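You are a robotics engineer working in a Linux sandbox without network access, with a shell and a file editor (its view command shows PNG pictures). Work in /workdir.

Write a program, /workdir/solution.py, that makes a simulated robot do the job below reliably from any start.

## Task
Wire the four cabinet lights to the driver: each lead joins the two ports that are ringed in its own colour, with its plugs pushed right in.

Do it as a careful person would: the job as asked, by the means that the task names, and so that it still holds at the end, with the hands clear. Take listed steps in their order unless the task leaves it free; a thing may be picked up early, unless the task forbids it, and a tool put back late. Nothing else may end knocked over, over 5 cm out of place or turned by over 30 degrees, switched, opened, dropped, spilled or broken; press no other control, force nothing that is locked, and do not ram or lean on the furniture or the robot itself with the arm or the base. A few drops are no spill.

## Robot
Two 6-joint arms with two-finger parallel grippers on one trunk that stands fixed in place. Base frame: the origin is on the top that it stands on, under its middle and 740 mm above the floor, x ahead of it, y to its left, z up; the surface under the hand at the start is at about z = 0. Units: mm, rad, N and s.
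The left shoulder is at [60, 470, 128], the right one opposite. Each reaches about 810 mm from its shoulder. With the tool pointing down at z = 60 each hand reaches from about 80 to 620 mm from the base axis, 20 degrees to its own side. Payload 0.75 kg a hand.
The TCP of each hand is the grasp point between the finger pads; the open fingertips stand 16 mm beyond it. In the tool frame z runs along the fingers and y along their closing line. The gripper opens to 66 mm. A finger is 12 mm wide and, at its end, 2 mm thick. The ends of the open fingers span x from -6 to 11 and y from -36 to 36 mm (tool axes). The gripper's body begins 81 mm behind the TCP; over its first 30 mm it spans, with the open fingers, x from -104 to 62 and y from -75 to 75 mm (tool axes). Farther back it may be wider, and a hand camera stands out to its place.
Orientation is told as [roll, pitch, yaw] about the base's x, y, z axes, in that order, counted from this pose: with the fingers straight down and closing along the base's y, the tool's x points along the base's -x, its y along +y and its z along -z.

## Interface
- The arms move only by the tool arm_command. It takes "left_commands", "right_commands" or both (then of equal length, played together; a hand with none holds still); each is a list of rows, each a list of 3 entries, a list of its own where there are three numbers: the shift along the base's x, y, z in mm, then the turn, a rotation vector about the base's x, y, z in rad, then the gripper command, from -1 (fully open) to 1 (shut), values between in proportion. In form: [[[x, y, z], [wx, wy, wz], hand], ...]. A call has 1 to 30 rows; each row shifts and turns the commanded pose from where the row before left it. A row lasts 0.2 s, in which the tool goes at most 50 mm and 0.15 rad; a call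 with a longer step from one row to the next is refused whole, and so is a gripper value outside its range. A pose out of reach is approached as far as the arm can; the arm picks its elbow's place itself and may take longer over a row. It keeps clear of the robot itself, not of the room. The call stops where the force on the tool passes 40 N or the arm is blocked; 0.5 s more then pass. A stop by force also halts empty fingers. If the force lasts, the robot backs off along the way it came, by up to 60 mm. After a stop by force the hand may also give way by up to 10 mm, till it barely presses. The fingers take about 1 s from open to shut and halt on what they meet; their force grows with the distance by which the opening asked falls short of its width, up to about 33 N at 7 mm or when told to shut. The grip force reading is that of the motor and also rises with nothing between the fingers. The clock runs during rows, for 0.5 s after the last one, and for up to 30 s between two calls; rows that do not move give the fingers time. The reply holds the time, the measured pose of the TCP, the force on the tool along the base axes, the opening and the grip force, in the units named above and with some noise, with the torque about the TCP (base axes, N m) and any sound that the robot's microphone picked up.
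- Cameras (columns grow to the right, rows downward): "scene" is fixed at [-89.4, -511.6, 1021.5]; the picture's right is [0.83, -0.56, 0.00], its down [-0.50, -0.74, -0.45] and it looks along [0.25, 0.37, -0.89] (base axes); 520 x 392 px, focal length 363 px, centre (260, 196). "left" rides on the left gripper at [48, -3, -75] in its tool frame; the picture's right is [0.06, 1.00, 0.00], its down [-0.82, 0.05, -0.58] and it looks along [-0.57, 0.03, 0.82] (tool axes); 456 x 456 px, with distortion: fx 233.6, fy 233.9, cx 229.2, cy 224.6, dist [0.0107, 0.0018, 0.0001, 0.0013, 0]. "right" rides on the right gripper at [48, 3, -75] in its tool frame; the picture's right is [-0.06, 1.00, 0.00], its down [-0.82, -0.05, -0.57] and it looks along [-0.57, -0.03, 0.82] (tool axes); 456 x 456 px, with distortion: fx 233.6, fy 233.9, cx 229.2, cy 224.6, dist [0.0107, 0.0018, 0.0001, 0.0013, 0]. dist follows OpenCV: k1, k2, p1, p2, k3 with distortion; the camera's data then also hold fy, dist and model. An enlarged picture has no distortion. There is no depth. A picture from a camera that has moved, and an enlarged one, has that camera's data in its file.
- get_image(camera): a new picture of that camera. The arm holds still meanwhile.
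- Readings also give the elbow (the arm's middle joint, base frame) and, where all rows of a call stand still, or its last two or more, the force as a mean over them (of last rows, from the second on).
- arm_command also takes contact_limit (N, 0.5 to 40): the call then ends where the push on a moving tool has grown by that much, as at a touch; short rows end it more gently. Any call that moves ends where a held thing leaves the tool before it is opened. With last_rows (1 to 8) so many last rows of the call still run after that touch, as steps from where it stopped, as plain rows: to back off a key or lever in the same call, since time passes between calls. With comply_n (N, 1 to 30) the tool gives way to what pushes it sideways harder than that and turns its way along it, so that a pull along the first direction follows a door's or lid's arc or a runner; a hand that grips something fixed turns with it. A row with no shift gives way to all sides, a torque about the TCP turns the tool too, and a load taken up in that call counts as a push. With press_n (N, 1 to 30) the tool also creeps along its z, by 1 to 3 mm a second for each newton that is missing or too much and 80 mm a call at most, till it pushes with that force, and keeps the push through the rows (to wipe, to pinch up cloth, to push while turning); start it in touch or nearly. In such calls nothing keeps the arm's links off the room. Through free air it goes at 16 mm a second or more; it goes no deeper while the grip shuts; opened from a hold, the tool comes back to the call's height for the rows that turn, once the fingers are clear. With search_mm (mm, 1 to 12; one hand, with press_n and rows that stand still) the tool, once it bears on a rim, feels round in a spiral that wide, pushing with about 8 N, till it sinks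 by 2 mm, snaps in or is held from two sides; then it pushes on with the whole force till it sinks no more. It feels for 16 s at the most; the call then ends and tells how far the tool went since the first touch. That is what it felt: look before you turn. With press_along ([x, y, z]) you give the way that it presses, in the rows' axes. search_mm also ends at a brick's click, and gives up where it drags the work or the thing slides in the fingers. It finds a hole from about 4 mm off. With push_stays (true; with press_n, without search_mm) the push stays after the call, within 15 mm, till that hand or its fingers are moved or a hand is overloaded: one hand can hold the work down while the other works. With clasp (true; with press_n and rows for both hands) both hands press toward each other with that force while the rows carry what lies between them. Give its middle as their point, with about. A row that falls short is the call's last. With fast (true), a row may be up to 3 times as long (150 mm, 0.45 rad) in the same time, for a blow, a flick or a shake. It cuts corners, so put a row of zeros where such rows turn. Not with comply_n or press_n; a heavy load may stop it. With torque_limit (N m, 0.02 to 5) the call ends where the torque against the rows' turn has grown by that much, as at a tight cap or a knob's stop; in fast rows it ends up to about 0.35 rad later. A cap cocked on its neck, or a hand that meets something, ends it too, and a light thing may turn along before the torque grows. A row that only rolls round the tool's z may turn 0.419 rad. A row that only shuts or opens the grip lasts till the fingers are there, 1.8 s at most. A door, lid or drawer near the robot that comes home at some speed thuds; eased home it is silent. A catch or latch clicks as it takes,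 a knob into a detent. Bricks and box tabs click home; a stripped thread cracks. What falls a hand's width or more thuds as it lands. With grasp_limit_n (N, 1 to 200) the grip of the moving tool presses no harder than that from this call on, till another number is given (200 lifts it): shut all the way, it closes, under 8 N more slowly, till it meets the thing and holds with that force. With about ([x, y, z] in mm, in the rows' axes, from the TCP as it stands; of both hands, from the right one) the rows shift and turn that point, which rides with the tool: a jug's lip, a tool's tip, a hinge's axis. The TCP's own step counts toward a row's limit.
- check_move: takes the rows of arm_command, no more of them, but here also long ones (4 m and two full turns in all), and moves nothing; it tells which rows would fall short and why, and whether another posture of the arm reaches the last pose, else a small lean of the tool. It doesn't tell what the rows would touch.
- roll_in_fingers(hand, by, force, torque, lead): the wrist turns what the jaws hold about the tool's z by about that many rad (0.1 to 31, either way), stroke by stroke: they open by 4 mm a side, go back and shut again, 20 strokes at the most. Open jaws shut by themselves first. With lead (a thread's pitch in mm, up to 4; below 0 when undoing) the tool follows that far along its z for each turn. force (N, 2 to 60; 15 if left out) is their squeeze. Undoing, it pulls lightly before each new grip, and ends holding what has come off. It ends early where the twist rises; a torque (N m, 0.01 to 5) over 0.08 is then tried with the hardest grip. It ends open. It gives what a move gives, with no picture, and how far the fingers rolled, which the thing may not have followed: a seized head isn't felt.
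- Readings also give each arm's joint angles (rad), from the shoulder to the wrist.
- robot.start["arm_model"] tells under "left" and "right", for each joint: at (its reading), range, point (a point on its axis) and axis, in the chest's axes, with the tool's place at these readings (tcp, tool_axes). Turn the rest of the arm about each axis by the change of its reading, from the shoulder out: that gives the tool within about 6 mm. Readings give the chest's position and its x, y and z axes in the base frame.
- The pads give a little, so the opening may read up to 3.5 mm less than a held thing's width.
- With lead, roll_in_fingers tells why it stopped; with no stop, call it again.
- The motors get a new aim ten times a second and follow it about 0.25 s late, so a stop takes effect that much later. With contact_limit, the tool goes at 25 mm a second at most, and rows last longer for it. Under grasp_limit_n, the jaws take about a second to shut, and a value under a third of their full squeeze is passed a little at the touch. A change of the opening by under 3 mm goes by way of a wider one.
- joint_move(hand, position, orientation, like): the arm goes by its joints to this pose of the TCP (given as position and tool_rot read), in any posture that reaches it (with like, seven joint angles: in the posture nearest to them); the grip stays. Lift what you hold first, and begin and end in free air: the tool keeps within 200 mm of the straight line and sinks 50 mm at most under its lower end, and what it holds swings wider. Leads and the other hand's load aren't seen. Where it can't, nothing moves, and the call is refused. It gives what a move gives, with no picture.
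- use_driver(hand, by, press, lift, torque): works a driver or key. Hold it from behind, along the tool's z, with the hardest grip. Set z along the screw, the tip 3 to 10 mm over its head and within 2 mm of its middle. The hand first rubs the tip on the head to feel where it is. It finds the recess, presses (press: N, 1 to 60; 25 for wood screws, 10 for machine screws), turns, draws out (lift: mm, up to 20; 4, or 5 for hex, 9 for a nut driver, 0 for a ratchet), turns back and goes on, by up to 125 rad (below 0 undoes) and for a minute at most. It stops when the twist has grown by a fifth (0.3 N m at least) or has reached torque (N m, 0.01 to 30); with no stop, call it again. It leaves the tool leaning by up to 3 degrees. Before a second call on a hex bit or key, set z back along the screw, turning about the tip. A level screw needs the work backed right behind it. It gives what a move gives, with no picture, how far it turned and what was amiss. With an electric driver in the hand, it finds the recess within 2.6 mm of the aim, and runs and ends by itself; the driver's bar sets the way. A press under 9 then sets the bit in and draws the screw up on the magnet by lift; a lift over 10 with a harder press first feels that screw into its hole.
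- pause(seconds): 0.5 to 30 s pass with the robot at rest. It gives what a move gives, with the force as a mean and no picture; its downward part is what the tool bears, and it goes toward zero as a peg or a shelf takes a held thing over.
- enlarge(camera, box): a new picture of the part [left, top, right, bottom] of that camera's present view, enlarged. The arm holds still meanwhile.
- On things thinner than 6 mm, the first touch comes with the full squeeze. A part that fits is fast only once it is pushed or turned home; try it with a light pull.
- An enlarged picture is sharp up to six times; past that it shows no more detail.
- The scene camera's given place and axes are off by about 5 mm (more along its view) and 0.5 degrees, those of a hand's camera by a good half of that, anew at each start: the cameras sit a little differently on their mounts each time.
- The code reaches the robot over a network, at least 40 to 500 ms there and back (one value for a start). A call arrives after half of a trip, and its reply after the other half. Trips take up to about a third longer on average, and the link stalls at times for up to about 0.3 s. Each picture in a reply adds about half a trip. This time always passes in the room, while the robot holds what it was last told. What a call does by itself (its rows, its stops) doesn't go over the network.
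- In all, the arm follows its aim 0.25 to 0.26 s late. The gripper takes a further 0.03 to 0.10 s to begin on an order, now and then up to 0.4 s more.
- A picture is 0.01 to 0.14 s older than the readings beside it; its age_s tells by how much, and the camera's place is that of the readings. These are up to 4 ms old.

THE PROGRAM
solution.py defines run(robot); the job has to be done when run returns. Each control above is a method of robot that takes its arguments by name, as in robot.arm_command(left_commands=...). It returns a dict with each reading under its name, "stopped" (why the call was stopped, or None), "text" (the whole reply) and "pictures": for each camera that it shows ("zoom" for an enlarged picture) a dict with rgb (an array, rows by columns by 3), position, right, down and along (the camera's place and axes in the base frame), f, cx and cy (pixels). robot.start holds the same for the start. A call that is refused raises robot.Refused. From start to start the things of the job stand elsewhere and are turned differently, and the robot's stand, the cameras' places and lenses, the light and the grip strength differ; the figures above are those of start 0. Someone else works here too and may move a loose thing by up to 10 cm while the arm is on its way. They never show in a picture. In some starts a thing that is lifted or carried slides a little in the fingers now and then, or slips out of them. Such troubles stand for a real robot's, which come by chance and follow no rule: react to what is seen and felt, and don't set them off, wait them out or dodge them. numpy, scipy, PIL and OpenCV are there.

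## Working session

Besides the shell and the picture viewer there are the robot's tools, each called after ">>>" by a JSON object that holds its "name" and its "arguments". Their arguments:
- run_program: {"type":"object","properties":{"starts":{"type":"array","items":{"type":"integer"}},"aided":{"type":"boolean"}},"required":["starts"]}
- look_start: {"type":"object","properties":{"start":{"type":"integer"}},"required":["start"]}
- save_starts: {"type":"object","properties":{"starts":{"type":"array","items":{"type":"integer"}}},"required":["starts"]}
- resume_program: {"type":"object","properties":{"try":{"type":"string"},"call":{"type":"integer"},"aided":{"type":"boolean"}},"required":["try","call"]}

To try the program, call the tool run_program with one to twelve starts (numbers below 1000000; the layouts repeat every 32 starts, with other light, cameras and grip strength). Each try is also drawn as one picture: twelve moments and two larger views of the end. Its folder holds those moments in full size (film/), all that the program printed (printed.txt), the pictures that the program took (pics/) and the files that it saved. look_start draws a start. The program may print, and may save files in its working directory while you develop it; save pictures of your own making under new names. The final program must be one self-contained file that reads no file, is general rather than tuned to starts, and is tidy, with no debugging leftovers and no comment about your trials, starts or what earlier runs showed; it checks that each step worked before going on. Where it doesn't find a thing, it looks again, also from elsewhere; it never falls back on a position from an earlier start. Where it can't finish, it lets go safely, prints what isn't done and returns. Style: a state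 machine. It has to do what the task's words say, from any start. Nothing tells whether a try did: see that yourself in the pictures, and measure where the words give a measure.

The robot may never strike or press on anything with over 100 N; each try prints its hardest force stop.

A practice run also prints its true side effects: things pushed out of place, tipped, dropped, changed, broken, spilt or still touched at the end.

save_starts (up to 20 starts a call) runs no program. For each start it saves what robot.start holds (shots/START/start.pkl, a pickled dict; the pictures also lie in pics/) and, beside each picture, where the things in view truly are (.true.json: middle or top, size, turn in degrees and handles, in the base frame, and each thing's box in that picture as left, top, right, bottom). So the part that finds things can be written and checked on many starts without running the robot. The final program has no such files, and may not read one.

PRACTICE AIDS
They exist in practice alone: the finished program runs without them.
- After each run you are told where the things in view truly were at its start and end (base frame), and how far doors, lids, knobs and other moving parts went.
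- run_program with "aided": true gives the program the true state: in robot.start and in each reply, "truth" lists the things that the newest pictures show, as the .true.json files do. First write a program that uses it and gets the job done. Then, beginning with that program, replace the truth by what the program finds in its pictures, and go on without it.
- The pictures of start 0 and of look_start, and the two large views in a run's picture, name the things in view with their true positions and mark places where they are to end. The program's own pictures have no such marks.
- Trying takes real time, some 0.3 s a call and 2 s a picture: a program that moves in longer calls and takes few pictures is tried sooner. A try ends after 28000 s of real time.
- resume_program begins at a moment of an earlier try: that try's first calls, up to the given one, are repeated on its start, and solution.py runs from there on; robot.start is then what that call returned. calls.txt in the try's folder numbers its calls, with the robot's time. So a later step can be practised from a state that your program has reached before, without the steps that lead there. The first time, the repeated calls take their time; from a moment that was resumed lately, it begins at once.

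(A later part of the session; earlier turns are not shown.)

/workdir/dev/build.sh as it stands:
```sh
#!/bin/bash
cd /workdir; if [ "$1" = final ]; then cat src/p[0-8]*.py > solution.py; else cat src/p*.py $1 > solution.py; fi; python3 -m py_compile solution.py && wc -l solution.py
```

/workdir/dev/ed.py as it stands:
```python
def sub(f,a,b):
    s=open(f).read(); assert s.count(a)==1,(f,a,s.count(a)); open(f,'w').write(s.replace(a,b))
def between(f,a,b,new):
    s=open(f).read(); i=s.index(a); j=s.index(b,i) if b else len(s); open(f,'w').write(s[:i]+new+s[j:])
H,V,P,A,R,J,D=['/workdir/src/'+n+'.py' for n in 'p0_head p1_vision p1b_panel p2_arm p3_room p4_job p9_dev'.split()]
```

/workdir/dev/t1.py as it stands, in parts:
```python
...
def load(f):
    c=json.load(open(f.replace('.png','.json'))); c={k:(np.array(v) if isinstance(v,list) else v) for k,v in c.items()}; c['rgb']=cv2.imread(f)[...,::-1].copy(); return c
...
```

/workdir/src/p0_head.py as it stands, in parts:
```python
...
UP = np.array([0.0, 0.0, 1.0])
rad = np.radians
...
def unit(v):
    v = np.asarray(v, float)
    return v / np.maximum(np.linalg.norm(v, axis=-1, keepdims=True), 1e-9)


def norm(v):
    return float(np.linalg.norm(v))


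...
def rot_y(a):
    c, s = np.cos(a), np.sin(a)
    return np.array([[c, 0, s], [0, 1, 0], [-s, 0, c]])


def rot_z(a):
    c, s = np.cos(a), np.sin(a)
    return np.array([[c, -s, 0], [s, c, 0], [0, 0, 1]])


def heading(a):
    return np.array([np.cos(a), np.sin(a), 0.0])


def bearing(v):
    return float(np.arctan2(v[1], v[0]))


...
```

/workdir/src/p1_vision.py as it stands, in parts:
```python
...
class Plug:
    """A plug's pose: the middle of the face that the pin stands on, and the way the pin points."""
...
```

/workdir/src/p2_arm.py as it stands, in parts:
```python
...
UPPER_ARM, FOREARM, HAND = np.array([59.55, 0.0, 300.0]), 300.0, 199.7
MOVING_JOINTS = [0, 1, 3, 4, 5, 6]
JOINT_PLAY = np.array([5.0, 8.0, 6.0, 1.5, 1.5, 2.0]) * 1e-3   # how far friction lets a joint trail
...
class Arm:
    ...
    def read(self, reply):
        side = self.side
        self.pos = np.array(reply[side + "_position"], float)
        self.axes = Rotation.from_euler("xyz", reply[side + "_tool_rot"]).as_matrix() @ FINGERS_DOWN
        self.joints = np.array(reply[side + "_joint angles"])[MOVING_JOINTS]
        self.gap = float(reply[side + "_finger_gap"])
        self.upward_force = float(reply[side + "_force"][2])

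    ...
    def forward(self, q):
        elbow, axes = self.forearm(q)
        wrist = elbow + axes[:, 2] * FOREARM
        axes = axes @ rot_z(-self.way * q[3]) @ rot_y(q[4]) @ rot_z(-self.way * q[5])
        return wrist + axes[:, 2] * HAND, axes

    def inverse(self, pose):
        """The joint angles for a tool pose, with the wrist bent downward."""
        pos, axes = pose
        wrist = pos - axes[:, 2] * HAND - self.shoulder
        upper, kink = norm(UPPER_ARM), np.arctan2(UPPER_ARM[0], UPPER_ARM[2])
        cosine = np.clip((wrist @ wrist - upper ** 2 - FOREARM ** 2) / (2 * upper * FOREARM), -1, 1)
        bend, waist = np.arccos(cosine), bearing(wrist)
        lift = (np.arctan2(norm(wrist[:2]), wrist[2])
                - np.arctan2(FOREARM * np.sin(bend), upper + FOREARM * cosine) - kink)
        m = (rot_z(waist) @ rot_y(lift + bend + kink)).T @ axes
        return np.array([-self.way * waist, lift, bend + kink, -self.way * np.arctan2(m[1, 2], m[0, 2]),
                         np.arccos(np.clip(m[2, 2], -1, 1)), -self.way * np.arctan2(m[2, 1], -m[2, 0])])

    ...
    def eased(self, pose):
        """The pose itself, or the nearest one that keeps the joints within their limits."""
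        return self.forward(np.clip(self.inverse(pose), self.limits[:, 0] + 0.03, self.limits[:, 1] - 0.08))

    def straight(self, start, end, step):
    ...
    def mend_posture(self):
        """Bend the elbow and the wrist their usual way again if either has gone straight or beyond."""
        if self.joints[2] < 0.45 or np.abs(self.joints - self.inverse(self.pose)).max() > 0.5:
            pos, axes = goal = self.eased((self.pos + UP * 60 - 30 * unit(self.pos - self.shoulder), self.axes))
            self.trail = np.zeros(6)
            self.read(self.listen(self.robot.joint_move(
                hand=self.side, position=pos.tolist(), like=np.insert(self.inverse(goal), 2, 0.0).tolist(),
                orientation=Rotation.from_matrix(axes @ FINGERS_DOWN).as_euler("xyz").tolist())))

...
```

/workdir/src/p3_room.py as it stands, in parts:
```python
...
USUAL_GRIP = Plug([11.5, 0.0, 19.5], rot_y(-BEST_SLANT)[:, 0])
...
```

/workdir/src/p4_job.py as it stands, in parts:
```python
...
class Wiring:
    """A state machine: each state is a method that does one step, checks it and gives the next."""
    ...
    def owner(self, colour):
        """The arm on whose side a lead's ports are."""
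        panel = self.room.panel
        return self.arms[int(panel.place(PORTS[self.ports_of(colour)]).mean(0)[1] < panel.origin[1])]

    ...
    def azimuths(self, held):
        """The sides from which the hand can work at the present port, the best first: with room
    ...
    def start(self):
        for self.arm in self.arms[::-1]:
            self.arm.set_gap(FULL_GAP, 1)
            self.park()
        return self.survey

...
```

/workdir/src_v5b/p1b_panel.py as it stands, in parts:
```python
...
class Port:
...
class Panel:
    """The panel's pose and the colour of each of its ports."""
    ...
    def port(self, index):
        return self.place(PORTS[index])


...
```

>>> {"name": "run_program", "arguments": {"starts": [0]}}

```text
start 0: the program ran to its end; ended at 31 s after 17 calls; force stops 0; side effects: none; picture: runs/025_start0/film.png
truly, at the start (base frame, mm): red light lead middle [321.0, 550.0, 3.0]; red barrel plug middle [315.0, 446.0, 7.0], turned -53.0 degrees; red barrel plug middle [356.0, 454.0, 7.0], turned -165.0 degrees; yellow light lead middle [242.0, 593.0, 3.0]; yellow barrel plug middle [217.0, 475.0, 6.0], turned -10.0 degrees; yellow barrel plug middle [278.0, 514.0, 6.0], turned 179.0 degrees; green light lead middle [437.0, -457.0, 3.0]; green barrel plug middle [416.0, -356.0, 7.0], turned -170.0 degrees; green barrel plug middle [458.0, -356.0, 7.0], turned -27.0 degrees; blue light lead middle [285.0, -461.0, 3.0]; blue barrel plug middle [239.0, -369.0, 7.0], turned -29.0 degrees; blue barrel plug middle [279.0, -358.0, 7.0], turned 3.0 degrees; cabinet light panel middle [251.0, 49.0, 21.0], turned -108.0 degrees
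truly, at the end (base frame, mm): red light lead middle [321.0, 550.0, 3.0]; red barrel plug middle [315.0, 446.0, 7.0], turned -53.0 degrees; red barrel plug middle [356.0, 454.0, 7.0], turned -165.0 degrees; yellow light lead middle [242.0, 593.0, 3.0]; yellow barrel plug middle [217.0, 475.0, 6.0], turned -10.0 degrees; yellow barrel plug middle [278.0, 514.0, 6.0], turned 179.0 degrees; green light lead middle [437.0, -457.0, 3.0]; green barrel plug middle [416.0, -356.0, 7.0], turned -170.0 degrees; green barrel plug middle [458.0, -356.0, 7.0], turned -27.0 degrees; blue light lead middle [285.0, -461.0, 3.0]; blue barrel plug middle [239.0, -369.0, 7.0], turned -29.0 degrees; blue barrel plug middle [279.0, -358.0, 7.0], turned 3.0 degrees; cabinet light panel middle [251.0, 49.0, 21.0], turned -108.0 degrees
== start t0 pic0 left None None
      r t1 n1 [346.5 -59.4 214.2] F [0.2 0.6 0.5] gap 66.1 q5 1.82 
      r t5 n16 [ 331.2 -397.6  236.8] F [8.1 2.3 3.8] gap 66.1 q5 1.58 
      l t6 n1 [344.3 237.8 264.3] F [-1.4  0.7 -1. ] gap 66.1 q5 1.72 
      l t9 n8 [332.2 399.6 231.8] F [ 6.9 -3.2  3.1] gap 66.1 q5 1.56 
left [ 0.2 -0.3  1.8  0.   1.6  0.2] [ 0.2 -0.3  1.8  0.   1.6  0.2]
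      l t14 n24 [553.1 299.1 196.2] F [-12.5   4.4  -3.6] gap 66.1 q5 1.44 
      l t16 n5 [610.1 275.  191.6] F [-13.    4.7  -5.1] gap 66.1 q5 1.73 ['left hand out of reach, approached as far as the arm can: row 3 (row 3: the arm is stretched; short by 4.0 mm ']
[0.4, 0.85, 0.37, -0.18, 1.73, -2.49] [0.4, 0.85, 0.37, -0.18, 1.73, -2.49]
      l t17 n5 [612.  274.1 194.6] F [-10.8   4.2  -2.9] gap 66.1 q5 1.76 ['left hand out of reach, approached as far as the arm can: row 1 (row 1: the arm is stretched; short by 22.0 mm']
[0.4, 0.88, 0.3, -0.18, 1.76, -2.5] [0.4, 0.89, 0.28, -0.18, 1.77, -2.5]
      l t18 n5 [612.  274.2 194.7] F [-9.7  3.2 -2.7] gap 66.1 q5 1.76 ['left hand out of reach, approached as far as the arm can: row 1 (row 1: the arm is stretched; short by 22.0 mm']
[0.4, 0.88, 0.3, -0.18, 1.76, -2.5] [0.4, 0.88, 0.3, -0.18, 1.76, -2.49]
      l t19 n3 [555.4 299.2 185.8] F [14.2 -5.5  3.8] gap 66.1 q5 1.42 
[0.4, 0.46, 1.08, -0.18, 1.42, -2.44] [0.4, 0.46, 1.07, -0.18, 1.42, -2.44]
      l t21 n5 [613.  273.9 184.5] F [-8.4  3.3 -2.2] gap 66.1 q5 1.76 ['left hand out of reach, approached as far as the arm can: row 4 (row 4: the arm is stretched; short by 19.0 mm']
[0.4, 0.9, 0.3, -0.18, 1.76, -2.49] [0.4, 0.91, 0.27, -0.18, 1.78, -2.5]
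mended [552.  299.8 121. ] [0.4, 0.84, 0.64, -0.19, 1.87, -2.51] [0.4, 0.84, 0.64, -0.19, 1.87, -2.51]
clock: 23.7
left_position: [599.4, 280.6, 263.7]
left_tool_rot: [0.067, 0.356, -2.821]
left_force: [3.1, -2.0, -3.3]
left_ft_torque: [0.15, 0.05, -0.03]
left_finger_gap: 66.1
left_grasp_force: 0.1
left_joint angles: [0.401, 0.714, 0.0, 0.391, -0.183, 1.717, -2.489]
left_elbow: [282.1, 376.0, 315.9]

flipped [599.4 280.6 263.7] [0.4, 0.71, 0.39, -0.18, 1.72, -2.49]
mended [545.  302.1 180.1] [0.4, 0.73, 0.63, -0.18, 1.91, -2.52] [0.4, 0.73, 0.63, -0.19, 1.91, -2.52]
      l t31 n24 [329.  399.6 234.3] F [ 6.9 -2.   4.3] gap 66.1 q5 1.61
```

```bash
cd /workdir; cat > /tmp/e4.py <<'EOF'
from ed import *
sub(A,'''        return self.forward(np.clip(self.inverse(pose), self.limits[:, 0] + 0.03, self.limits[:, 1] - 0.08))
''','''        pos, axes = pose
        wrist = pos - axes[:, 2] * HAND - self.shoulder
        beyond = norm(wrist[:2]) - np.sqrt(max(WRIST_REACH ** 2 - wrist[2] ** 2, 0))
        q = self.inverse((pos - max(beyond, 0) * heading(bearing(wrist)), axes))
        return self.forward(np.clip(q, self.limits[:, 0] + 0.03, self.limits[:, 1] - 0.08))
''')
sub(A,"MOVING_JOINTS = [","WRIST_REACH = 591.0     # from the shoulder, with the elbow bent as little as is allowed\nMOVING_JOINTS = [")
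sub(A,"self.pos + UP * 60 - 30 * unit(self.pos - self.shoulder), self.axes","self.pos + UP * 60, self.axes")
EOF
PYTHONPATH=dev python3 /tmp/e4.py; cat > dev/t33.py <<'EOF'
exec(open('/workdir/dev/lib.py').read())
class Rb:
    class Refused(Exception): pass
    def __init__(s,st): s.start=st
COL=['yellow','red','blue','green','red','yellow','green','blue']
for s in range(0,32):
    st=pickle.load(open(f'shots/{s}/start.pkl','rb')); w=Wiring(Rb(st))
    pan=[t for t in json.load(open(f'shots/{s}/pics/000_scene.true.json'))['things'] if 'panel' in t['name']][0]
    w.room.panel=Panel(np.r_[pan['centre'][:2],0.],rot_z(rad(pan['yaw'])),COL)
    out=[]
    for i in range(8):
        w.index=i; w.colour=COL[i]; w.arm=w.owner(w.colour); w.room.seated=set(range(8))-{i}; w.port=Port(w.room.panel.port(i),UP,0)
        out.append('/'.join(str(len(w.azimuths(Plug(USUAL_GRIP.face,rot_y(-rad(a))[:,0])))) for a in (24,40,57)))
    if min(int(x) for o in out for x in o.split('/'))<7: print(s,pan['centre'][:2],pan['yaw'],' '.join(out))
EOF
python3 dev/t33.py; dev/build.sh
```

```text
0 [251.0, 49.0] -108.0 11/17/24 7/16/24 4/7/15 5/8/18 12/16/22 1/9/13 4/12/13 17/19/24
1 [256.0, 0.0] -81.0 9/10/23 4/10/22 6/12/24 9/14/24 17/20/23 4/10/13 1/7/10 15/18/24
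2 [340.0, -5.0] -78.0 8/15/23 5/15/21 9/16/22 13/16/24 15/19/24 2/8/11 0/6/8 13/14/22
3 [280.0, 15.0] -94.0 10/14/24 6/12/24 6/10/22 8/12/24 14/18/24 2/8/10 2/7/10 17/18/24
4 [283.0, -5.0] -103.0 9/16/24 6/13/23 7/10/23 9/11/24 13/16/24 0/6/10 3/10/14 17/19/23
5 [262.0, 16.0] -94.0 10/14/24 7/11/24 5/10/22 9/12/24 15/18/23 2/8/11 2/9/11 17/19/24
6 [308.0, 63.0] -109.0 13/18/24 8/18/24 2/7/17 7/7/21 11/17/24 0/7/10 3/9/10 16/19/24
7 [334.0, 26.0] -92.0 11/17/24 8/16/23 5/16/20 8/16/22 14/16/24 1/6/10 0/7/9 16/16/23
8 [276.0, 31.0] -92.0 10/15/24 8/13/24 4/9/22 8/11/24 15/19/23 2/8/13 1/7/11 16/18/24
9 [266.0, 76.0] -105.0 11/19/24 9/16/24 3/6/18 4/7/17 13/17/21 2/8/11 3/9/10 15/18/24
10 [276.0, -57.0] -77.0 6/8/22 4/7/19 9/14/24 10/19/24 16/19/24 2/10/11 1/9/13 14/16/24
11 [407.0, -33.0] -71.0 12/12/20 7/12/16 11/16/20 13/15/21 16/16/21 1/6/8 0/4/5 10/12/18
12 [258.0, -9.0] -90.0 9/13/24 4/11/22 6/12/23 9/13/24 16/18/24 2/9/11 3/9/12 16/18/24
13 [261.0, 96.0] -77.0 10/14/24 9/15/24 4/10/18 8/9/22 16/17/23 4/12/14 0/4/6 14/13/21
14 [259.0, -12.0] -73.0 6/9/20 6/8/21 7/14/24 10/16/24 17/20/23 5/12/14 0/7/11 12/17/23
15 [300.0, -30.0] -93.0 8/15/24 6/11/21 8/15/24 9/15/24 15/16/24 1/5/9 2/9/13 14/19/23
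16 [394.0, -84.0] -97.0 12/12/18 8/12/14 11/15/23 11/16/24 12/11/16 0/2/4 1/7/10 15/16/24
17 [276.0, 92.0] -80.0 11/16/24 9/17/24 3/9/18 7/9/21 15/20/22 4/12/14 0/5/6 13/14/21
18 [356.0, 45.0] -84.0 11/16/24 11/14/22 9/15/19 13/14/21 15/17/24 2/6/10 0/4/5 13/14/19
19 [298.0, 35.0] -77.0 10/12/24 7/14/24 6/12/21 9/16/23 16/21/23 3/10/15 0/5/8 13/14/22
20 [267.0, 61.0] -89.0 11/15/24 9/15/24 2/8/20 8/10/23 15/22/23 3/9/13 1/6/9 16/16/24
21 [257.0, 14.0] -92.0 10/14/24 7/12/24 4/11/22 9/12/24 16/18/23 3/8/13 2/9/12 16/19/24
22 [305.0, -21.0] -91.0 9/15/24 5/13/21 8/15/23 9/16/24 15/15/24 1/5/9 2/7/11 14/19/24
23 [244.0, 57.0] -103.0 11/17/24 8/16/24 3/7/14 5/7/18 14/18/23 2/9/13 3/10/12 17/18/24
24 [271.0, 75.0] -87.0 11/15/24 10/16/24 5/8/19 7/9/22 14/20/22 3/10/14 1/6/8 15/16/23
25 [265.0, -11.0] -95.0 9/13/24 7/10/23 7/10/24 9/12/24 16/17/23 2/6/10 4/9/12 17/19/22
26 [307.0, -58.0] -81.0 8/10/22 3/9/19 8/17/24 11/17/24 16/16/24 1/7/9 1/8/11 14/17/24
27 [267.0, 43.0] -104.0 11/18/24 7/14/24 3/7/21 5/9/20 14/16/24 1/8/12 3/10/11 16/19/24
28 [297.0, 21.0] -104.0 10/18/24 7/15/24 5/9/21 8/11/24 14/15/24 0/7/9 2/9/11 18/19/24
29 [302.0, 56.0] -76.0 9/13/24 8/15/24 6/12/20 9/16/22 17/21/23 3/11/14 0/4/5 13/14/21
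30 [245.0, 102.0] -102.0 11/19/24 11/16/24 1/6/13 3/6/15 13/18/22 2/10/13 2/9/10 14/16/24
31 [335.0, -52.0] -74.0 6/14/21 4/11/18 10/18/24 13/17/24 17/17/24 2/8/9 0/6/8 13/14/22
1746 solution.py
```

>>> {"name": "run_program", "arguments": {"starts": [0,1,4,5,8,11,14,15,16,17,18,19]}}

```text
start 0: the program ran to its end; ended at 1059 s after 739 calls; force stops 0; side effects: none; picture: runs/026_start0/film.png
truly, at the start (base frame, mm): red light lead middle [321.0, 550.0, 3.0]; red barrel plug middle [315.0, 446.0, 7.0], turned -53.0 degrees; red barrel plug middle [356.0, 454.0, 7.0], turned -165.0 degrees; yellow light lead middle [242.0, 593.0, 3.0]; yellow barrel plug middle [217.0, 475.0, 6.0], turned -10.0 degrees; yellow barrel plug middle [278.0, 514.0, 6.0], turned 179.0 degrees; green light lead middle [437.0, -457.0, 3.0]; green barrel plug middle [416.0, -356.0, 7.0], turned -170.0 degrees; green barrel plug middle [458.0, -356.0, 7.0], turned -27.0 degrees; blue light lead middle [285.0, -461.0, 3.0]; blue barrel plug middle [239.0, -369.0, 7.0], turned -29.0 degrees; blue barrel plug middle [279.0, -358.0, 7.0], turned 3.0 degrees; cabinet light panel middle [251.0, 49.0, 21.0], turned -108.0 degrees
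truly, at the end (base frame, mm): red light lead middle [288.0, 91.0, 79.0]; red barrel plug middle [318.0, 181.0, 47.0], turned -179.0 degrees; yellow light lead middle [307.0, 98.0, 73.0]; yellow barrel plug middle [225.0, 133.0, 55.0], turned -67.0 degrees; yellow barrel plug middle [286.0, 87.0, 47.0], turned -134.0 degrees; green light lead middle [260.0, 1.0, 62.0]; green barrel plug middle [254.0, -8.0, 46.0], turned -61.0 degrees; blue light lead middle [257.0, -35.0, 84.0]; blue barrel plug middle [193.0, 38.0, 55.0], turned -78.0 degrees; blue barrel plug middle [224.0, -103.0, 46.0], turned 39.0 degrees; cabinet light panel middle [252.0, 45.0, 21.0], turned -108.0 degrees
.6]
    hold False [ 0. -6.] room 36
   again Plug([297.3 261.3   4.6] brg 99 dip 33 q1.00 m0.06) tool [297.9 249.2  21.7]
    hold False [ 0. -6.] room 36
   again Plug([297.2 261.7   4.5] brg 99 dip 33 q1.00 m0.06) tool [298.1 249.5  21.4]
    hold False [ 0. -6.] room 36
   grip held [15.9  0.1 18.8] ang 36.8 ahead 8.2 q0.82 True
== carry t975 pic207 left red 4
   grip held [17.   0.1 17. ] ang 32.6 ahead 8.3 q0.71 True
== align t983 pic208 left red 4
    port [320.2 175.5  38.2] q0.96 off along -1.5 across 4.6 h 20.5 az 40 held [17.   0.1 17. ] ang 32.6 ahead 8.3 q0.71
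    port [323.1 176.4  38.8] q0.87 off along -4.1 across -1.9 h 21.0 az 40 held [16.5  0.2 18.3] ang 32.6 ahead 8.5 q0.92
    port [322.9 177.5  38.6] q0.74 off along 1.0 across -2.4 h 2.5 az 40 held [16.8  0.1 17.5] ang 32.6 ahead 8.4 q0.86
    port [323.1 177.5  38.8] q0.78 off along 0.8 across -0.9 h 3.9 az 40 held [17.   0.1 17.1] ang 32.7 ahead 8.3 q0.82
== insert t992 pic212 left red 4
    port [323.  177.8  38.9] q0.69 off along 0.5 across 0.0 h -1.1 az 40 held [16.9  0.1 17.2] ang 32.7 ahead 8.3 q0.92
    port [323.1 178.1  38.6] q0.67 off along 0.5 across -0.1 h -2.4 az 40 held [16.9  0.1 17.1] ang 32.8 ahead 8.3 q0.90
    port [323.  177.9  38.5] q0.69 off along 0.5 across -0.0 h -3.2 az 40 held [16.9  0.1 17.1] ang 32.8 ahead 8.2 q0.91
== push t998 pic215 left red 4
      push [326.5 184.5  67.1] F 7.0 q5 1.52
      push [326.7 184.4  65.5] F 10.9 q5 1.52
      push [326.8 184.2  63.6] F 11.0 q5 1.52
      l t1003 n1 [326.7 183.7  61.6] F [-10.9  13.7  13.9] gap 11.3 q5 1.52 ['heard: snap']
      push [326.7 183.7  61.6] F 13.9 q5 1.52
      push [326.2 183.3  61.1] F 19.1 q5 1.52
      push [326.1 183.5  60.9] F 23.3 q5 1.52
    SEATED red off along -0.2 across 1.2 h -10.3
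== release t1005 pic215 left red 4
    examine 4 pic216 q0.50 True 
== survey t1012 pic216 left red 4
   panel (array([239.2,  33.2,   1.9]), -111, 'yrbgrygb')
== choose t1018 pic217 left red 4
== inspect t1018 pic217 left red 4
    examine 0 pic219 q0.56 True 
    examine 1 pic220 q0.56 True 
    examine 4 pic221 q0.56 None 
    examine 5 pic222 q0.39 True 
    examine 4 pic224 q0.56 True 
    examine 2 pic226 None None 
    examine 3 pic227 q0.56 True 
    examine 6 pic228 None None 
    examine 7 pic229 q0.56 True 
    examine 2 pic231 q0.56 True 
    examine 6 pic232 q0.44 None 
    examine 6 pic234 q0.44 None 
    examine 6 pic236 None None 
== finish t1050 pic236 left red 4
All four lights are wired.

start 1: the program ran to its end; ended at 823 s after 546 calls; force stops 0; side effects: none; picture: runs/026_start1/film.png
truly, at the start (base frame, mm): red light lead middle [480.0, 423.0, 3.0]; red barrel plug middle [448.0, 325.0, 7.0], turned -130.0 degrees; red barrel plug middle [490.0, 321.0, 7.0], turned -175.0 degrees; yellow light lead middle [268.0, 543.0, 3.0]; yellow barrel plug middle [241.0, 443.0, 7.0], turned -14.0 degrees; yellow barrel plug middle [283.0, 440.0, 7.0], turned -170.0 degrees; green light lead middle [383.0, -464.0, 3.0]; green barrel plug middle [363.0, -363.0, 7.0], turned -4.0 degrees; blue light lead middle [291.0, -441.0, 3.0]; cabinet light panel middle [256.0, 0.0, 21.0], turned -81.0 degrees
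truly, at the end (base frame, mm): red light lead middle [260.0, 49.0, 70.0]; red barrel plug middle [251.0, 150.0, 47.0], turned -155.0 degrees; red barrel plug middle [197.0, 15.0, 54.0], turned -103.0 degrees; yellow light lead middle [278.0, 54.0, 69.0]; yellow barrel plug middle [266.0, 50.0, 46.0], turned -114.0 degrees; green light lead middle [297.0, -52.0, 93.0]; green barrel plug middle [212.0, -84.0, 55.0], turned -81.0 degrees; green barrel plug middle [280.0, -49.0, 48.0], turned -76.0 degrees; blue light lead middle [265.0, -73.0, 72.0]; blue barrel plug middle [204.0, -35.0, 55.0], turned -79.0 degrees; blue barrel plug middle [295.0, -149.0, 48.0], turned 122.0 degrees
alse [  0. -12.] room -4
   again Plug([203.  220.9   4.9] brg 105 dip 22 q1.00 m0.05) tool [207.8 204.9  21.4]
    hold False [  0. -12.] room -4
   grip held [12.9  0.  18.8] ang 33.2 ahead 5.8 q0.96 True
== carry t720 pic139 left red 4
   grip held [13.1 -0.3 18.9] ang 32.0 ahead 6.0 q0.95 True
== align t728 pic140 left red 4
    port [250.5 153.6  30.4] q1.00 off along 5.1 across -8.2 h 35.1 az 70 held [13.1 -0.3 18.9] ang 32.0 ahead 6.0 q0.95
    port [247.8 153.3  30.4] q0.89 off along 2.8 across -2.1 h 19.1 az 70 held [12.9 -0.1 19. ] ang 32.0 ahead 5.9 q0.71
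    port [247.2 153.   30.7] q0.74 off along 2.0 across 1.2 h 2.4 az 70 held [13.1 -0.2 18.6] ang 32.0 ahead 5.9 q0.82
    port [247.1 152.9  30.8] q0.76 off along 3.1 across 0.1 h 1.0 az 70 held [13.2 -0.2 18.6] ang 32.0 ahead 5.9 q0.80
    port [247.1 153.1  30.7] q0.80 off along 0.7 across 1.3 h 4.4 az 70 held [13.1 -0.2 18.6] ang 32.0 ahead 5.8 q0.95
== insert t747 pic145 left red 4
    port [247.1 152.8  30.8] q0.74 off along -0.4 across 0.3 h -2.4 az 70 held [13.3 -0.1 18.6] ang 32.0 ahead 5.9 q0.76
    port [247.1 153.   30.7] q0.72 off along -0.4 across 0.3 h -3.2 az 70 held [13.3 -0.1 18.5] ang 32.0 ahead 5.9 q0.78
== push t753 pic147 left red 4
      push [249.6 159.5  57. ] F 9.1 q5 1.01
      push [249.5 159.6  56.5] F 8.5 q5 1.01
      push [249.4 159.5  56. ] F 8.6 q5 1.00
      push [249.2 159.4  53.9] F 8.9 q5 1.00
      l t760 n1 [249.5 159.5  52.4] F [-0.9 -7.2 12.9] gap 11.6 q5 1.00 ['heard: snap']
      push [249.5 159.5  52.4] F 12.9 q5 1.00
      push [249.4 159.5  52.4] F 14.5 q5 1.00
      push [249.4 159.6  52.3] F 13.1 q5 1.00
    SEATED red off along -1.9 across -0.4 h -8.9
== release t762 pic147 left red 4
    examine 4 pic148 q0.50 True 
== survey t769 pic148 left red 4
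   panel (array([260.6,  -1.6,   1.1]), -83, 'yrbgrygb')
== choose t777 pic149 left red 4
== inspect t777 pic149 left red 4
    examine 0 pic151 q0.56 True 
    examine 1 pic152 q0.56 True 
    examine 4 pic153 q0.56 None 
    examine 5 pic154 q0.41 None 
    examine 4 pic156 q0.56 True 
    examine 5 pic157 q0.41 True 
    examine 2 pic159 None None 
    examine 3 pic160 q0.56 True 
    examine 6 pic161 q0.46 None 
    examine 7 pic162 q0.52 True 
    examine 2 pic164 None None 
    examine 6 pic165 q0.48 None 
    examine 2 pic167 None None 
    examine 6 pic168 q0.48 None 
    examine 2 pic170 q0.50 None 
    examine 6 pic171 q0.48 True 
== finish t811 pic171 left red 4
All four lights are wired.

start 4: the program ran to its end; ended at 1003 s after 714 calls; force stops 1, the hardest at 40 N; side effects: none; picture: runs/026_start4/film.png
truly, at the start (base frame, mm): red light lead middle [321.0, 570.0, 3.0]; red barrel plug middle [301.0, 469.0, 7.0], turned -123.0 degrees; red barrel plug middle [343.0, 470.0, 7.0], turned -167.0 degrees; yellow light lead middle [248.0, 570.0, 3.0]; yellow barrel plug middle [218.0, 471.0, 7.0], turned -16.0 degrees; yellow barrel plug middle [259.0, 467.0, 7.0], turned -172.0 degrees; green light lead middle [306.0, -472.0, 3.0]; green barrel plug middle [333.0, -373.0, 7.0], turned 162.0 degrees; green barrel plug middle [370.0, -392.0, 7.0], turned -47.0 degrees; blue light lead middle [251.0, -504.0, 4.0]; cabinet light panel middle [283.0, -5.0, 21.0], turned -103.0 degrees
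truly, at the end (base frame, mm): red light lead middle [284.0, 95.0, 63.0]; red barrel plug middle [237.0, 32.0, 54.0], turned -92.0 degrees; red barrel plug middle [337.0, 137.0, 47.0], turned -126.0 degrees; yellow light lead middle [331.0, 69.0, 69.0]; yellow barrel plug middle [248.0, 81.0, 54.0], turned -27.0 degrees; yellow barrel plug middle [314.0, 40.0, 46.0], turned -130.0 degrees; green light lead middle [263.0, -12.0, 89.0]; green barrel plug middle [215.0, -65.0, 54.0], turned -104.0 degrees; green barrel plug middle [292.0, -57.0, 46.0], turned -37.0 degrees; blue light lead middle [286.0, -56.0, 70.0]; blue barrel plug middle [270.0, -155.0, 46.0], turned -42.0 degrees; blue barrel plug middle [226.0, -17.0, 55.0], turned -69.0 degrees; cabinet light panel middle [284.0, -4.0, 21.0], turned -103.0 degrees
n port can't be made out
== recover t885 pic205 right green 6
== survey t887 pic205 right green 6
   panel (array([285.2,   5. ,   4.6]), -105, 'yrbgrygb')
== choose t892 pic206 right green 6
== inspect t892 pic206 right green 6
    examine 0 pic208 q0.43 None 
    examine 1 pic209 q0.35 None 
    examine 4 pic210 q0.37 True 
    examine 5 pic211 q0.44 None 
    examine 0 pic213 None None 
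    examine 1 pic214 q0.39 None 
    examine 5 pic215 q0.56 True 
    examine 0 pic217 q0.39 None 
    examine 1 pic218 q0.37 None 
    examine 0 pic220 q0.56 True 
    examine 1 pic221 q0.56 None 
    examine 2 pic223 q0.56 True 
    examine 3 pic224 q0.56 True 
    examine 7 pic225 q0.54 True 
== revisit t918 pic225 right green 6
== regrip t930 pic225 right green 6
    examine 6 pic226 q0.37 False 
    examine 6 pic227 q0.41 False 
    examine 6 pic228 q0.39 False 
    examine 6 pic229 None False 
      push [298.3 -60.6  58. ] F 5.1 q5 1.36
      push [298.3 -60.6  57.9] F 8.8 q5 1.36
      push [298.6 -60.7  56.8] F 8.2 q5 1.35
      push [298.4 -60.7  56.3] F 11.3 q5 1.35
      push [298.4 -60.8  56.2] F 13.0 q5 1.35
      push [298.4 -60.8  56.2] F 15.3 q5 1.35
      push [298.5 -60.6  56.1] F 18.3 q5 1.35
      push [298.5 -60.5  56.1] F 21.8 q5 1.35
      push [298.5 -60.5  56.1] F 25.0 q5 1.35
    SEATED green off along -1.3 across -2.7 h -8.5
== release t949 pic229 right green 6
      r t950 n5 [296.1 -59.5  51. ] F [-3.2 -1.5 -0.3] gap 15.4 q5 1.35 ['stopped in row 1 (right hand): the force on the tool passed its limit at 40 N (the readings are from after the']
    examine 6 pic230 q0.37 None 
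== survey t955 pic230 right green 6
   panel (array([275.9,  10.9,   6.7]), -105, 'yrbgrygb')
== choose t962 pic231 right green 6
== inspect t962 pic231 right green 6
    examine 0 pic233 None None 
    examine 1 pic234 q0.37 None 
    examine 4 pic235 None None 
    examine 5 pic236 q0.54 None 
    examine 0 pic238 q0.39 None 
    examine 1 pic239 q0.39 None 
    examine 4 pic240 None None 
    examine 5 pic241 q0.43 None 
    examine 0 pic243 None None 
    examine 1 pic244 q0.44 None 
    examine 4 pic245 None None 
    examine 5 pic246 None None 
    examine 0 pic248 q0.56 None 
    examine 1 pic249 q0.56 None 
    examine 4 pic250 q0.56 True 
    examine 5 pic251 None None 
    examine 2 pic253 q0.56 True 
    examine 3 pic254 q0.56 True 
    examine 6 pic255 q0.56 True 
    examine 7 pic256 q0.56 True 
== finish t992 pic256 right green 6
All four lights are wired.

start 5: the program ran to its end; ended at 630 s after 553 calls; force stops 1, the hardest at 40 N; side effects: none; picture: runs/026_start5/film.png
truly, at the start (base frame, mm): red light lead middle [306.0, 544.0, 4.0]; red barrel plug middle [336.0, 446.0, 7.0], turned 18.0 degrees; red barrel plug middle [372.0, 466.0, 6.0], turned 26.0 degrees; yellow light lead middle [308.0, 553.0, 5.0]; yellow barrel plug middle [247.0, 468.0, 6.0], turned 152.0 degrees; yellow barrel plug middle [279.0, 457.0, 7.0], turned 140.0 degrees; green light lead middle [356.0, -485.0, 3.0]; green barrel plug middle [328.0, -386.0, 7.0], turned -166.0 degrees; green barrel plug middle [370.0, -383.0, 7.0], turned -23.0 degrees; blue light lead middle [276.0, -512.0, 3.0]; blue barrel plug middle [247.0, -413.0, 7.0], turned -24.0 degrees; blue barrel plug middle [289.0, -410.0, 7.0], turned -19.0 degrees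; cabinet light panel middle [262.0, 16.0, 21.0], turned -94.0 degrees
truly, at the end (base frame, mm): red light lead middle [288.0, 73.0, 72.0]; red barrel plug middle [295.0, 170.0, 46.0], turned -179.0 degrees; red barrel plug middle [214.0, 50.0, 54.0], turned -105.0 degrees; yellow light lead middle [222.0, 72.0, 77.0]; yellow barrel plug middle [217.0, 100.0, 54.0], turned 77.0 degrees; yellow barrel plug middle [288.0, 70.0, 46.0], turned -127.0 degrees; green light lead middle [255.0, -1.0, 124.0]; green barrel plug middle [207.0, -50.0, 54.0], turned -98.0 degrees; green barrel plug middle [281.0, -30.0, 46.0], turned -57.0 degrees; blue light lead middle [257.0, -54.0, 76.0]; blue barrel plug middle [274.0, -130.0, 46.0], turned -20.0 degrees; blue barrel plug middle [210.0, 0.0, 55.0], turned -56.0 degrees; cabinet light panel middle [266.0, 21.0, 21.0], turned -94.0 degrees
ain Plug([245.8 260.6   6.6] brg 102 dip 9 q1.00 m0.04) tool [252.  240.9  17.7]
    hold False [  0. -23.] room 7
   again Plug([245.9 260.6   6.7] brg 102 dip 8 q1.00 m0.04) tool [252.6 240.4  17.8]
    hold False [  0. -23.] room 8
   grip held [15.6  0.2 17.5] ang 32.3 ahead 7.3 q1.00 True
== carry t566 pic148 left red 4
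   grip held [15.7  0.2 17.3] ang 32.2 ahead 7.4 q1.00 True
== align t572 pic149 left red 4
    port [299.4 165.7  41.9] q1.00 off along -0.4 across 9.5 h 22.1 az 50 held [15.7  0.2 17.3] ang 32.2 ahead 7.4 q1.00
    port [305.5 165.5  44.3] q0.87 off along -3.6 across 2.3 h 17.3 az 50 held [15.4  0.1 18.1] ang 32.2 ahead 7.5 q0.98
    port [306.5 166.6  44.3] q0.76 off along 0.1 across -1.4 h 2.1 az 50 held [15.4 -0.  18.1] ang 32.2 ahead 7.5 q0.92
    port [306.4 166.8  44.3] q0.70 off along 0.4 across -1.5 h 2.8 az 50 held [15.3 -0.  18.7] ang 32.1 ahead 7.7 q0.88
    port [306.4 166.6  44.3] q0.70 off along 1.6 across -1.7 h 2.6 az 50 held [15.5 -0.  18. ] ang 32.1 ahead 7.5 q0.92
== insert t585 pic154 left red 4
    port [306.8 166.8  44.4] q0.74 off along 0.7 across -1.2 h -1.0 az 50 held [15.5 -0.  18. ] ang 32.0 ahead 7.5 q0.90
    port [306.8 166.9  44.1] q0.69 off along -1.6 across 0.2 h -3.0 az 50 held [15.4 -0.1 18.4] ang 32.0 ahead 7.7 q0.88
== push t588 pic156 left red 4
      push [309.6 174.3  72.8] F 7.9 q5 1.41
      push [309.7 174.3  70.8] F 10.4 q5 1.41
      l t591 n1 [310.3 174.   66.8] F [-6.9  8.7 10.3] gap 11.7 q5 1.41 ['heard: snap']
      push [310.3 174.   66.8] F 10.3 q5 1.41
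      push [310.2 174.   66.7] F 13.7 q5 1.41
      push [310.2 173.8  66.6] F 18.7 q5 1.41
    SEATED red off along -1.8 across 1.3 h -9.3
== release t593 pic156 left red 4
    examine 4 pic157 q0.48 True 
== survey t598 pic157 left red 4
   panel (array([248.1,  32.9,  -8. ]), -95, 'yrbgrygb')
== choose t604 pic158 left red 4
== inspect t604 pic158 left red 4
    examine 0 pic160 q0.54 True 
    examine 1 pic161 q0.56 True 
    examine 4 pic162 q0.54 None 
    examine 5 pic163 q0.56 None 
    examine 4 pic165 q0.56 True 
    examine 5 pic166 q0.54 True 
    examine 2 pic168 None None 
    examine 3 pic169 None None 
    examine 6 pic170 q0.46 None 
    examine 7 pic171 q0.56 True 
    examine 2 pic173 None None 
    examine 3 pic174 q0.48 None 
    examine 6 pic175 None None 
    examine 2 pic177 q0.39 True 
    examine 3 pic178 q0.56 True 
    examine 6 pic179 q0.50 True 
== finish t622 pic179 left red 4
All four lights are wired.

start 8: the program ran to its end; ended at 879 s after 614 calls; force stops 0; side effects: none; picture: runs/026_start8/film.png
truly, at the start (base frame, mm): red light lead middle [407.0, 583.0, 3.0]; red barrel plug middle [367.0, 488.0, 7.0], turned -134.0 degrees; red barrel plug middle [408.0, 480.0, 7.0], turned -179.0 degrees; yellow light lead middle [298.0, 575.0, 3.0]; yellow barrel plug middle [221.0, 506.0, 7.0], turned -47.0 degrees; yellow barrel plug middle [255.0, 481.0, 7.0], turned 156.0 degrees; green light lead middle [386.0, -451.0, 3.0]; green barrel plug middle [376.0, -348.0, 7.0], turned -9.0 degrees; blue light lead middle [286.0, -501.0, 3.0]; cabinet light panel middle [276.0, 31.0, 21.0], turned -92.0 degrees
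truly, at the end (base frame, mm): red light lead middle [285.0, 73.0, 73.0]; red barrel plug middle [289.0, 167.0, 47.0], turned -147.0 degrees; red barrel plug middle [212.0, 44.0, 54.0], turned -84.0 degrees; yellow light lead middle [302.0, 78.0, 72.0]; yellow barrel plug middle [214.0, 94.0, 54.0], turned -60.0 degrees; green light lead middle [296.0, -42.0, 82.0]; green barrel plug middle [208.0, -56.0, 55.0], turned -131.0 degrees; green barrel plug middle [282.0, -34.0, 47.0], turned -68.0 degrees; blue light lead middle [269.0, -60.0, 62.0]; blue barrel plug middle [277.0, -134.0, 47.0], turned -19.0 degrees; blue barrel plug middle [209.0, -7.0, 55.0], turned -71.0 degrees; cabinet light panel middle [265.0, 17.0, 21.0], turned -92.0 degrees
ft red 4
      push [289.1 175.2  52.3] F 9.0 q5 1.21
      push [289.  175.2  51.5] F 10.7 q5 1.21
      push [288.6 175.2  50.6] F 14.0 q5 1.21
      l t722 n1 [288.5 175.2  47.4] F [ 2.1  2.5 10.3] gap 11.4 q5 1.20 ['heard: snap']
      push [288.5 175.2  47.4] F 10.3 q5 1.20
      push [288.6 175.2  47.1] F 14.6 q5 1.21
      push [288.5 175.1  47. ] F 17.5 q5 1.21
    SEATED red off along 0.3 across -0.8 h -10.5
== release t724 pic152 left red 4
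    examine 4 pic153 q0.48 True 
== survey t731 pic153 left red 4
   panel None
   panel None
   panel (array([265.1,  -1.1,   4.4]), -94, 'yrbgrygb')
== choose t748 pic156 left red 4
== inspect t748 pic156 left red 4
    examine 0 pic158 q0.56 True 
    examine 1 pic159 q0.56 True 
    examine 4 pic160 q0.54 None 
    examine 5 pic161 q0.56 True 
    examine 4 pic163 q0.56 True 
    examine 2 pic165 q0.56 None 
    examine 3 pic166 q0.54 True 
    examine 6 pic167 q0.56 None 
    examine 7 pic168 q0.56 True 
    examine 2 pic170 q0.56 True 
    examine 6 pic171 q0.44 None 
    examine 6 pic173 q0.56 False 
== revisit t775 pic173 left red 4
== survey t781 pic173 right green 6
   panel (array([256.9,  11.3,   4.4]), -94, 'yrbgrygb')
== choose t787 pic174 right green 6
== inspect t787 pic174 right green 6
    examine 0 pic176 q0.56 None 
    examine 1 pic177 q0.44 None 
    examine 4 pic178 q0.56 True 
    examine 5 pic179 q0.44 None 
    examine 0 pic181 q0.44 True 
    examine 1 pic182 q0.54 None 
    examine 5 pic183 q0.41 None 
    examine 1 pic185 q0.56 True 
    examine 5 pic186 q0.54 None 
    examine 5 pic188 q0.43 True 
    examine 2 pic190 q0.56 True 
    examine 3 pic191 q0.56 True 
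    examine 7 pic192 q0.56 True 
== revisit t816 pic192 right green 6
== regrip t830 pic192 right green 6
    examine 6 pic193 q0.48 True 
== recover t830 pic193 right green 6
== survey t832 pic193 right green 6
   panel (array([256.4,  14.7,   1.7]), -95, 'yrbgrygb')
== choose t839 pic194 right green 6
== inspect t839 pic194 right green 6
    examine 0 pic196 q0.56 True 
    examine 1 pic197 q0.56 None 
    examine 4 pic198 q0.52 True 
    examine 5 pic199 q0.54 None 
    examine 1 pic201 q0.56 True 
    examine 5 pic202 q0.41 None 
    examine 5 pic204 q0.41 None 
    examine 5 pic206 q0.56 None 
    examine 2 pic208 q0.56 True 
    examine 3 pic209 q0.56 None 
    examine 6 pic210 q0.50 True 
    examine 7 pic211 q0.35 True 
    examine 3 pic213 q0.39 True 
== finish t870 pic213 right green 6
All four lights are wired.

start 11: the program ran to its end; ended at 844 s after 624 calls; force stops 0; side effects: none; picture: runs/026_start11/film.png
truly, at the start (base frame, mm): red light lead middle [454.0, 523.0, 4.0]; red barrel plug middle [460.0, 421.0, 6.0], turned -163.0 degrees; yellow light lead middle [403.0, 502.0, 3.0]; yellow barrel plug middle [346.0, 416.0, 7.0], turned -43.0 degrees; yellow barrel plug middle [386.0, 399.0, 7.0], turned 164.0 degrees; green light lead middle [606.0, -482.0, 3.0]; green barrel plug middle [540.0, -403.0, 7.0], turned -142.0 degrees; green barrel plug middle [577.0, -383.0, 7.0], turned 1.0 degrees; blue light lead middle [376.0, -524.0, 3.0]; blue barrel plug middle [330.0, -431.0, 7.0], turned -29.0 degrees; blue barrel plug middle [371.0, -421.0, 7.0], turned 2.0 degrees; cabinet light panel middle [407.0, -33.0, 21.0], turned -71.0 degrees
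truly, at the end (base frame, mm): red light lead middle [360.0, 43.0, 62.0]; red barrel plug middle [346.0, -25.0, 55.0], turned -90.0 degrees; yellow light lead middle [346.0, 10.0, 67.0]; yellow barrel plug middle [407.0, 23.0, 46.0], turned -117.0 degrees; green light lead middle [444.0, -101.0, 61.0]; green barrel plug middle [439.0, -72.0, 47.0], turned -49.0 degrees; green barrel plug middle [378.0, -119.0, 54.0], turned 21.0 degrees; blue light lead middle [374.0, -121.0, 69.0]; blue barrel plug middle [361.0, -72.0, 54.0], turned -90.0 degrees; blue barrel plug middle [470.0, -167.0, 46.0], turned -90.0 degrees; folded green work t-shirt middle [292.0, 768.0, 29.0], turned -89.0 degrees; cabinet light panel middle [405.0, -31.0, 21.0], turned -71.0 degrees; folded green work t-shirt middle [299.0, 771.0, 9.0], turned -91.0 degrees
.4  20.7]
    hold False [  0. -23.] room 4
   again Plug([397.4 211.2   4.4] brg 59 dip 12 q1.00 m0.05) tool [387.5 193.9  19. ]
    hold False [  0. -23.] room 5
   again Plug([397.1 211.3   4.1] brg 59 dip 12 q1.00 m0.05) tool [388.2 194.6  17.2]
    hold False [  0. -23.] room 4
   grip held [12.6  0.2 17.7] ang 33.1 ahead 4.9 q0.92 True
== carry t756 pic155 left red 4
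   grip held [13.   0.3 17.3] ang 29.6 ahead 5.1 q0.94 True
== align t763 pic156 left red 4
    port [374.9 116.8  31.5] q1.00 off along -1.7 across 4.4 h 35.6 az 80 held [13.   0.3 17.3] ang 29.6 ahead 5.1 q0.94
    port [371.8 119.   28.3] q0.91 off along -2.6 across -3.4 h 22.4 az 80 held [12.7  0.2 18.1] ang 29.6 ahead 5.2 q0.80
    port [371.6 118.9  28.2] q0.74 off along 1.4 across -3.7 h 1.5 az 80 held [12.8  0.4 17.7] ang 29.7 ahead 5.1 q0.82
    port [371.7 118.9  28.1] q0.78 off along -0.1 across -0.5 h 4.5 az 80 held [12.8  0.2 17.9] ang 29.7 ahead 5.2 q0.73
== insert t775 pic160 left red 4
    port [371.5 118.8  28.2] q0.63 off along 0.8 across -2.6 h -1.0 az 80 held [12.9  0.3 17.5] ang 29.7 ahead 5.1 q0.81
    port [371.6 118.4  28. ] q0.70 off along -0.7 across -0.2 h -2.8 az 80 held [12.9  0.3 17.6] ang 29.6 ahead 5.1 q0.80
== push t780 pic162 left red 4
      push [371.6 127.   53.8] F 8.3 q5 1.00
      push [371.9 126.8  52.2] F 10.6 q5 1.01
      l t784 n2 [371.8 126.4  48.2] F [-1.3  8.2 12.2] gap 11.9 q5 1.00 ['heard: snap']
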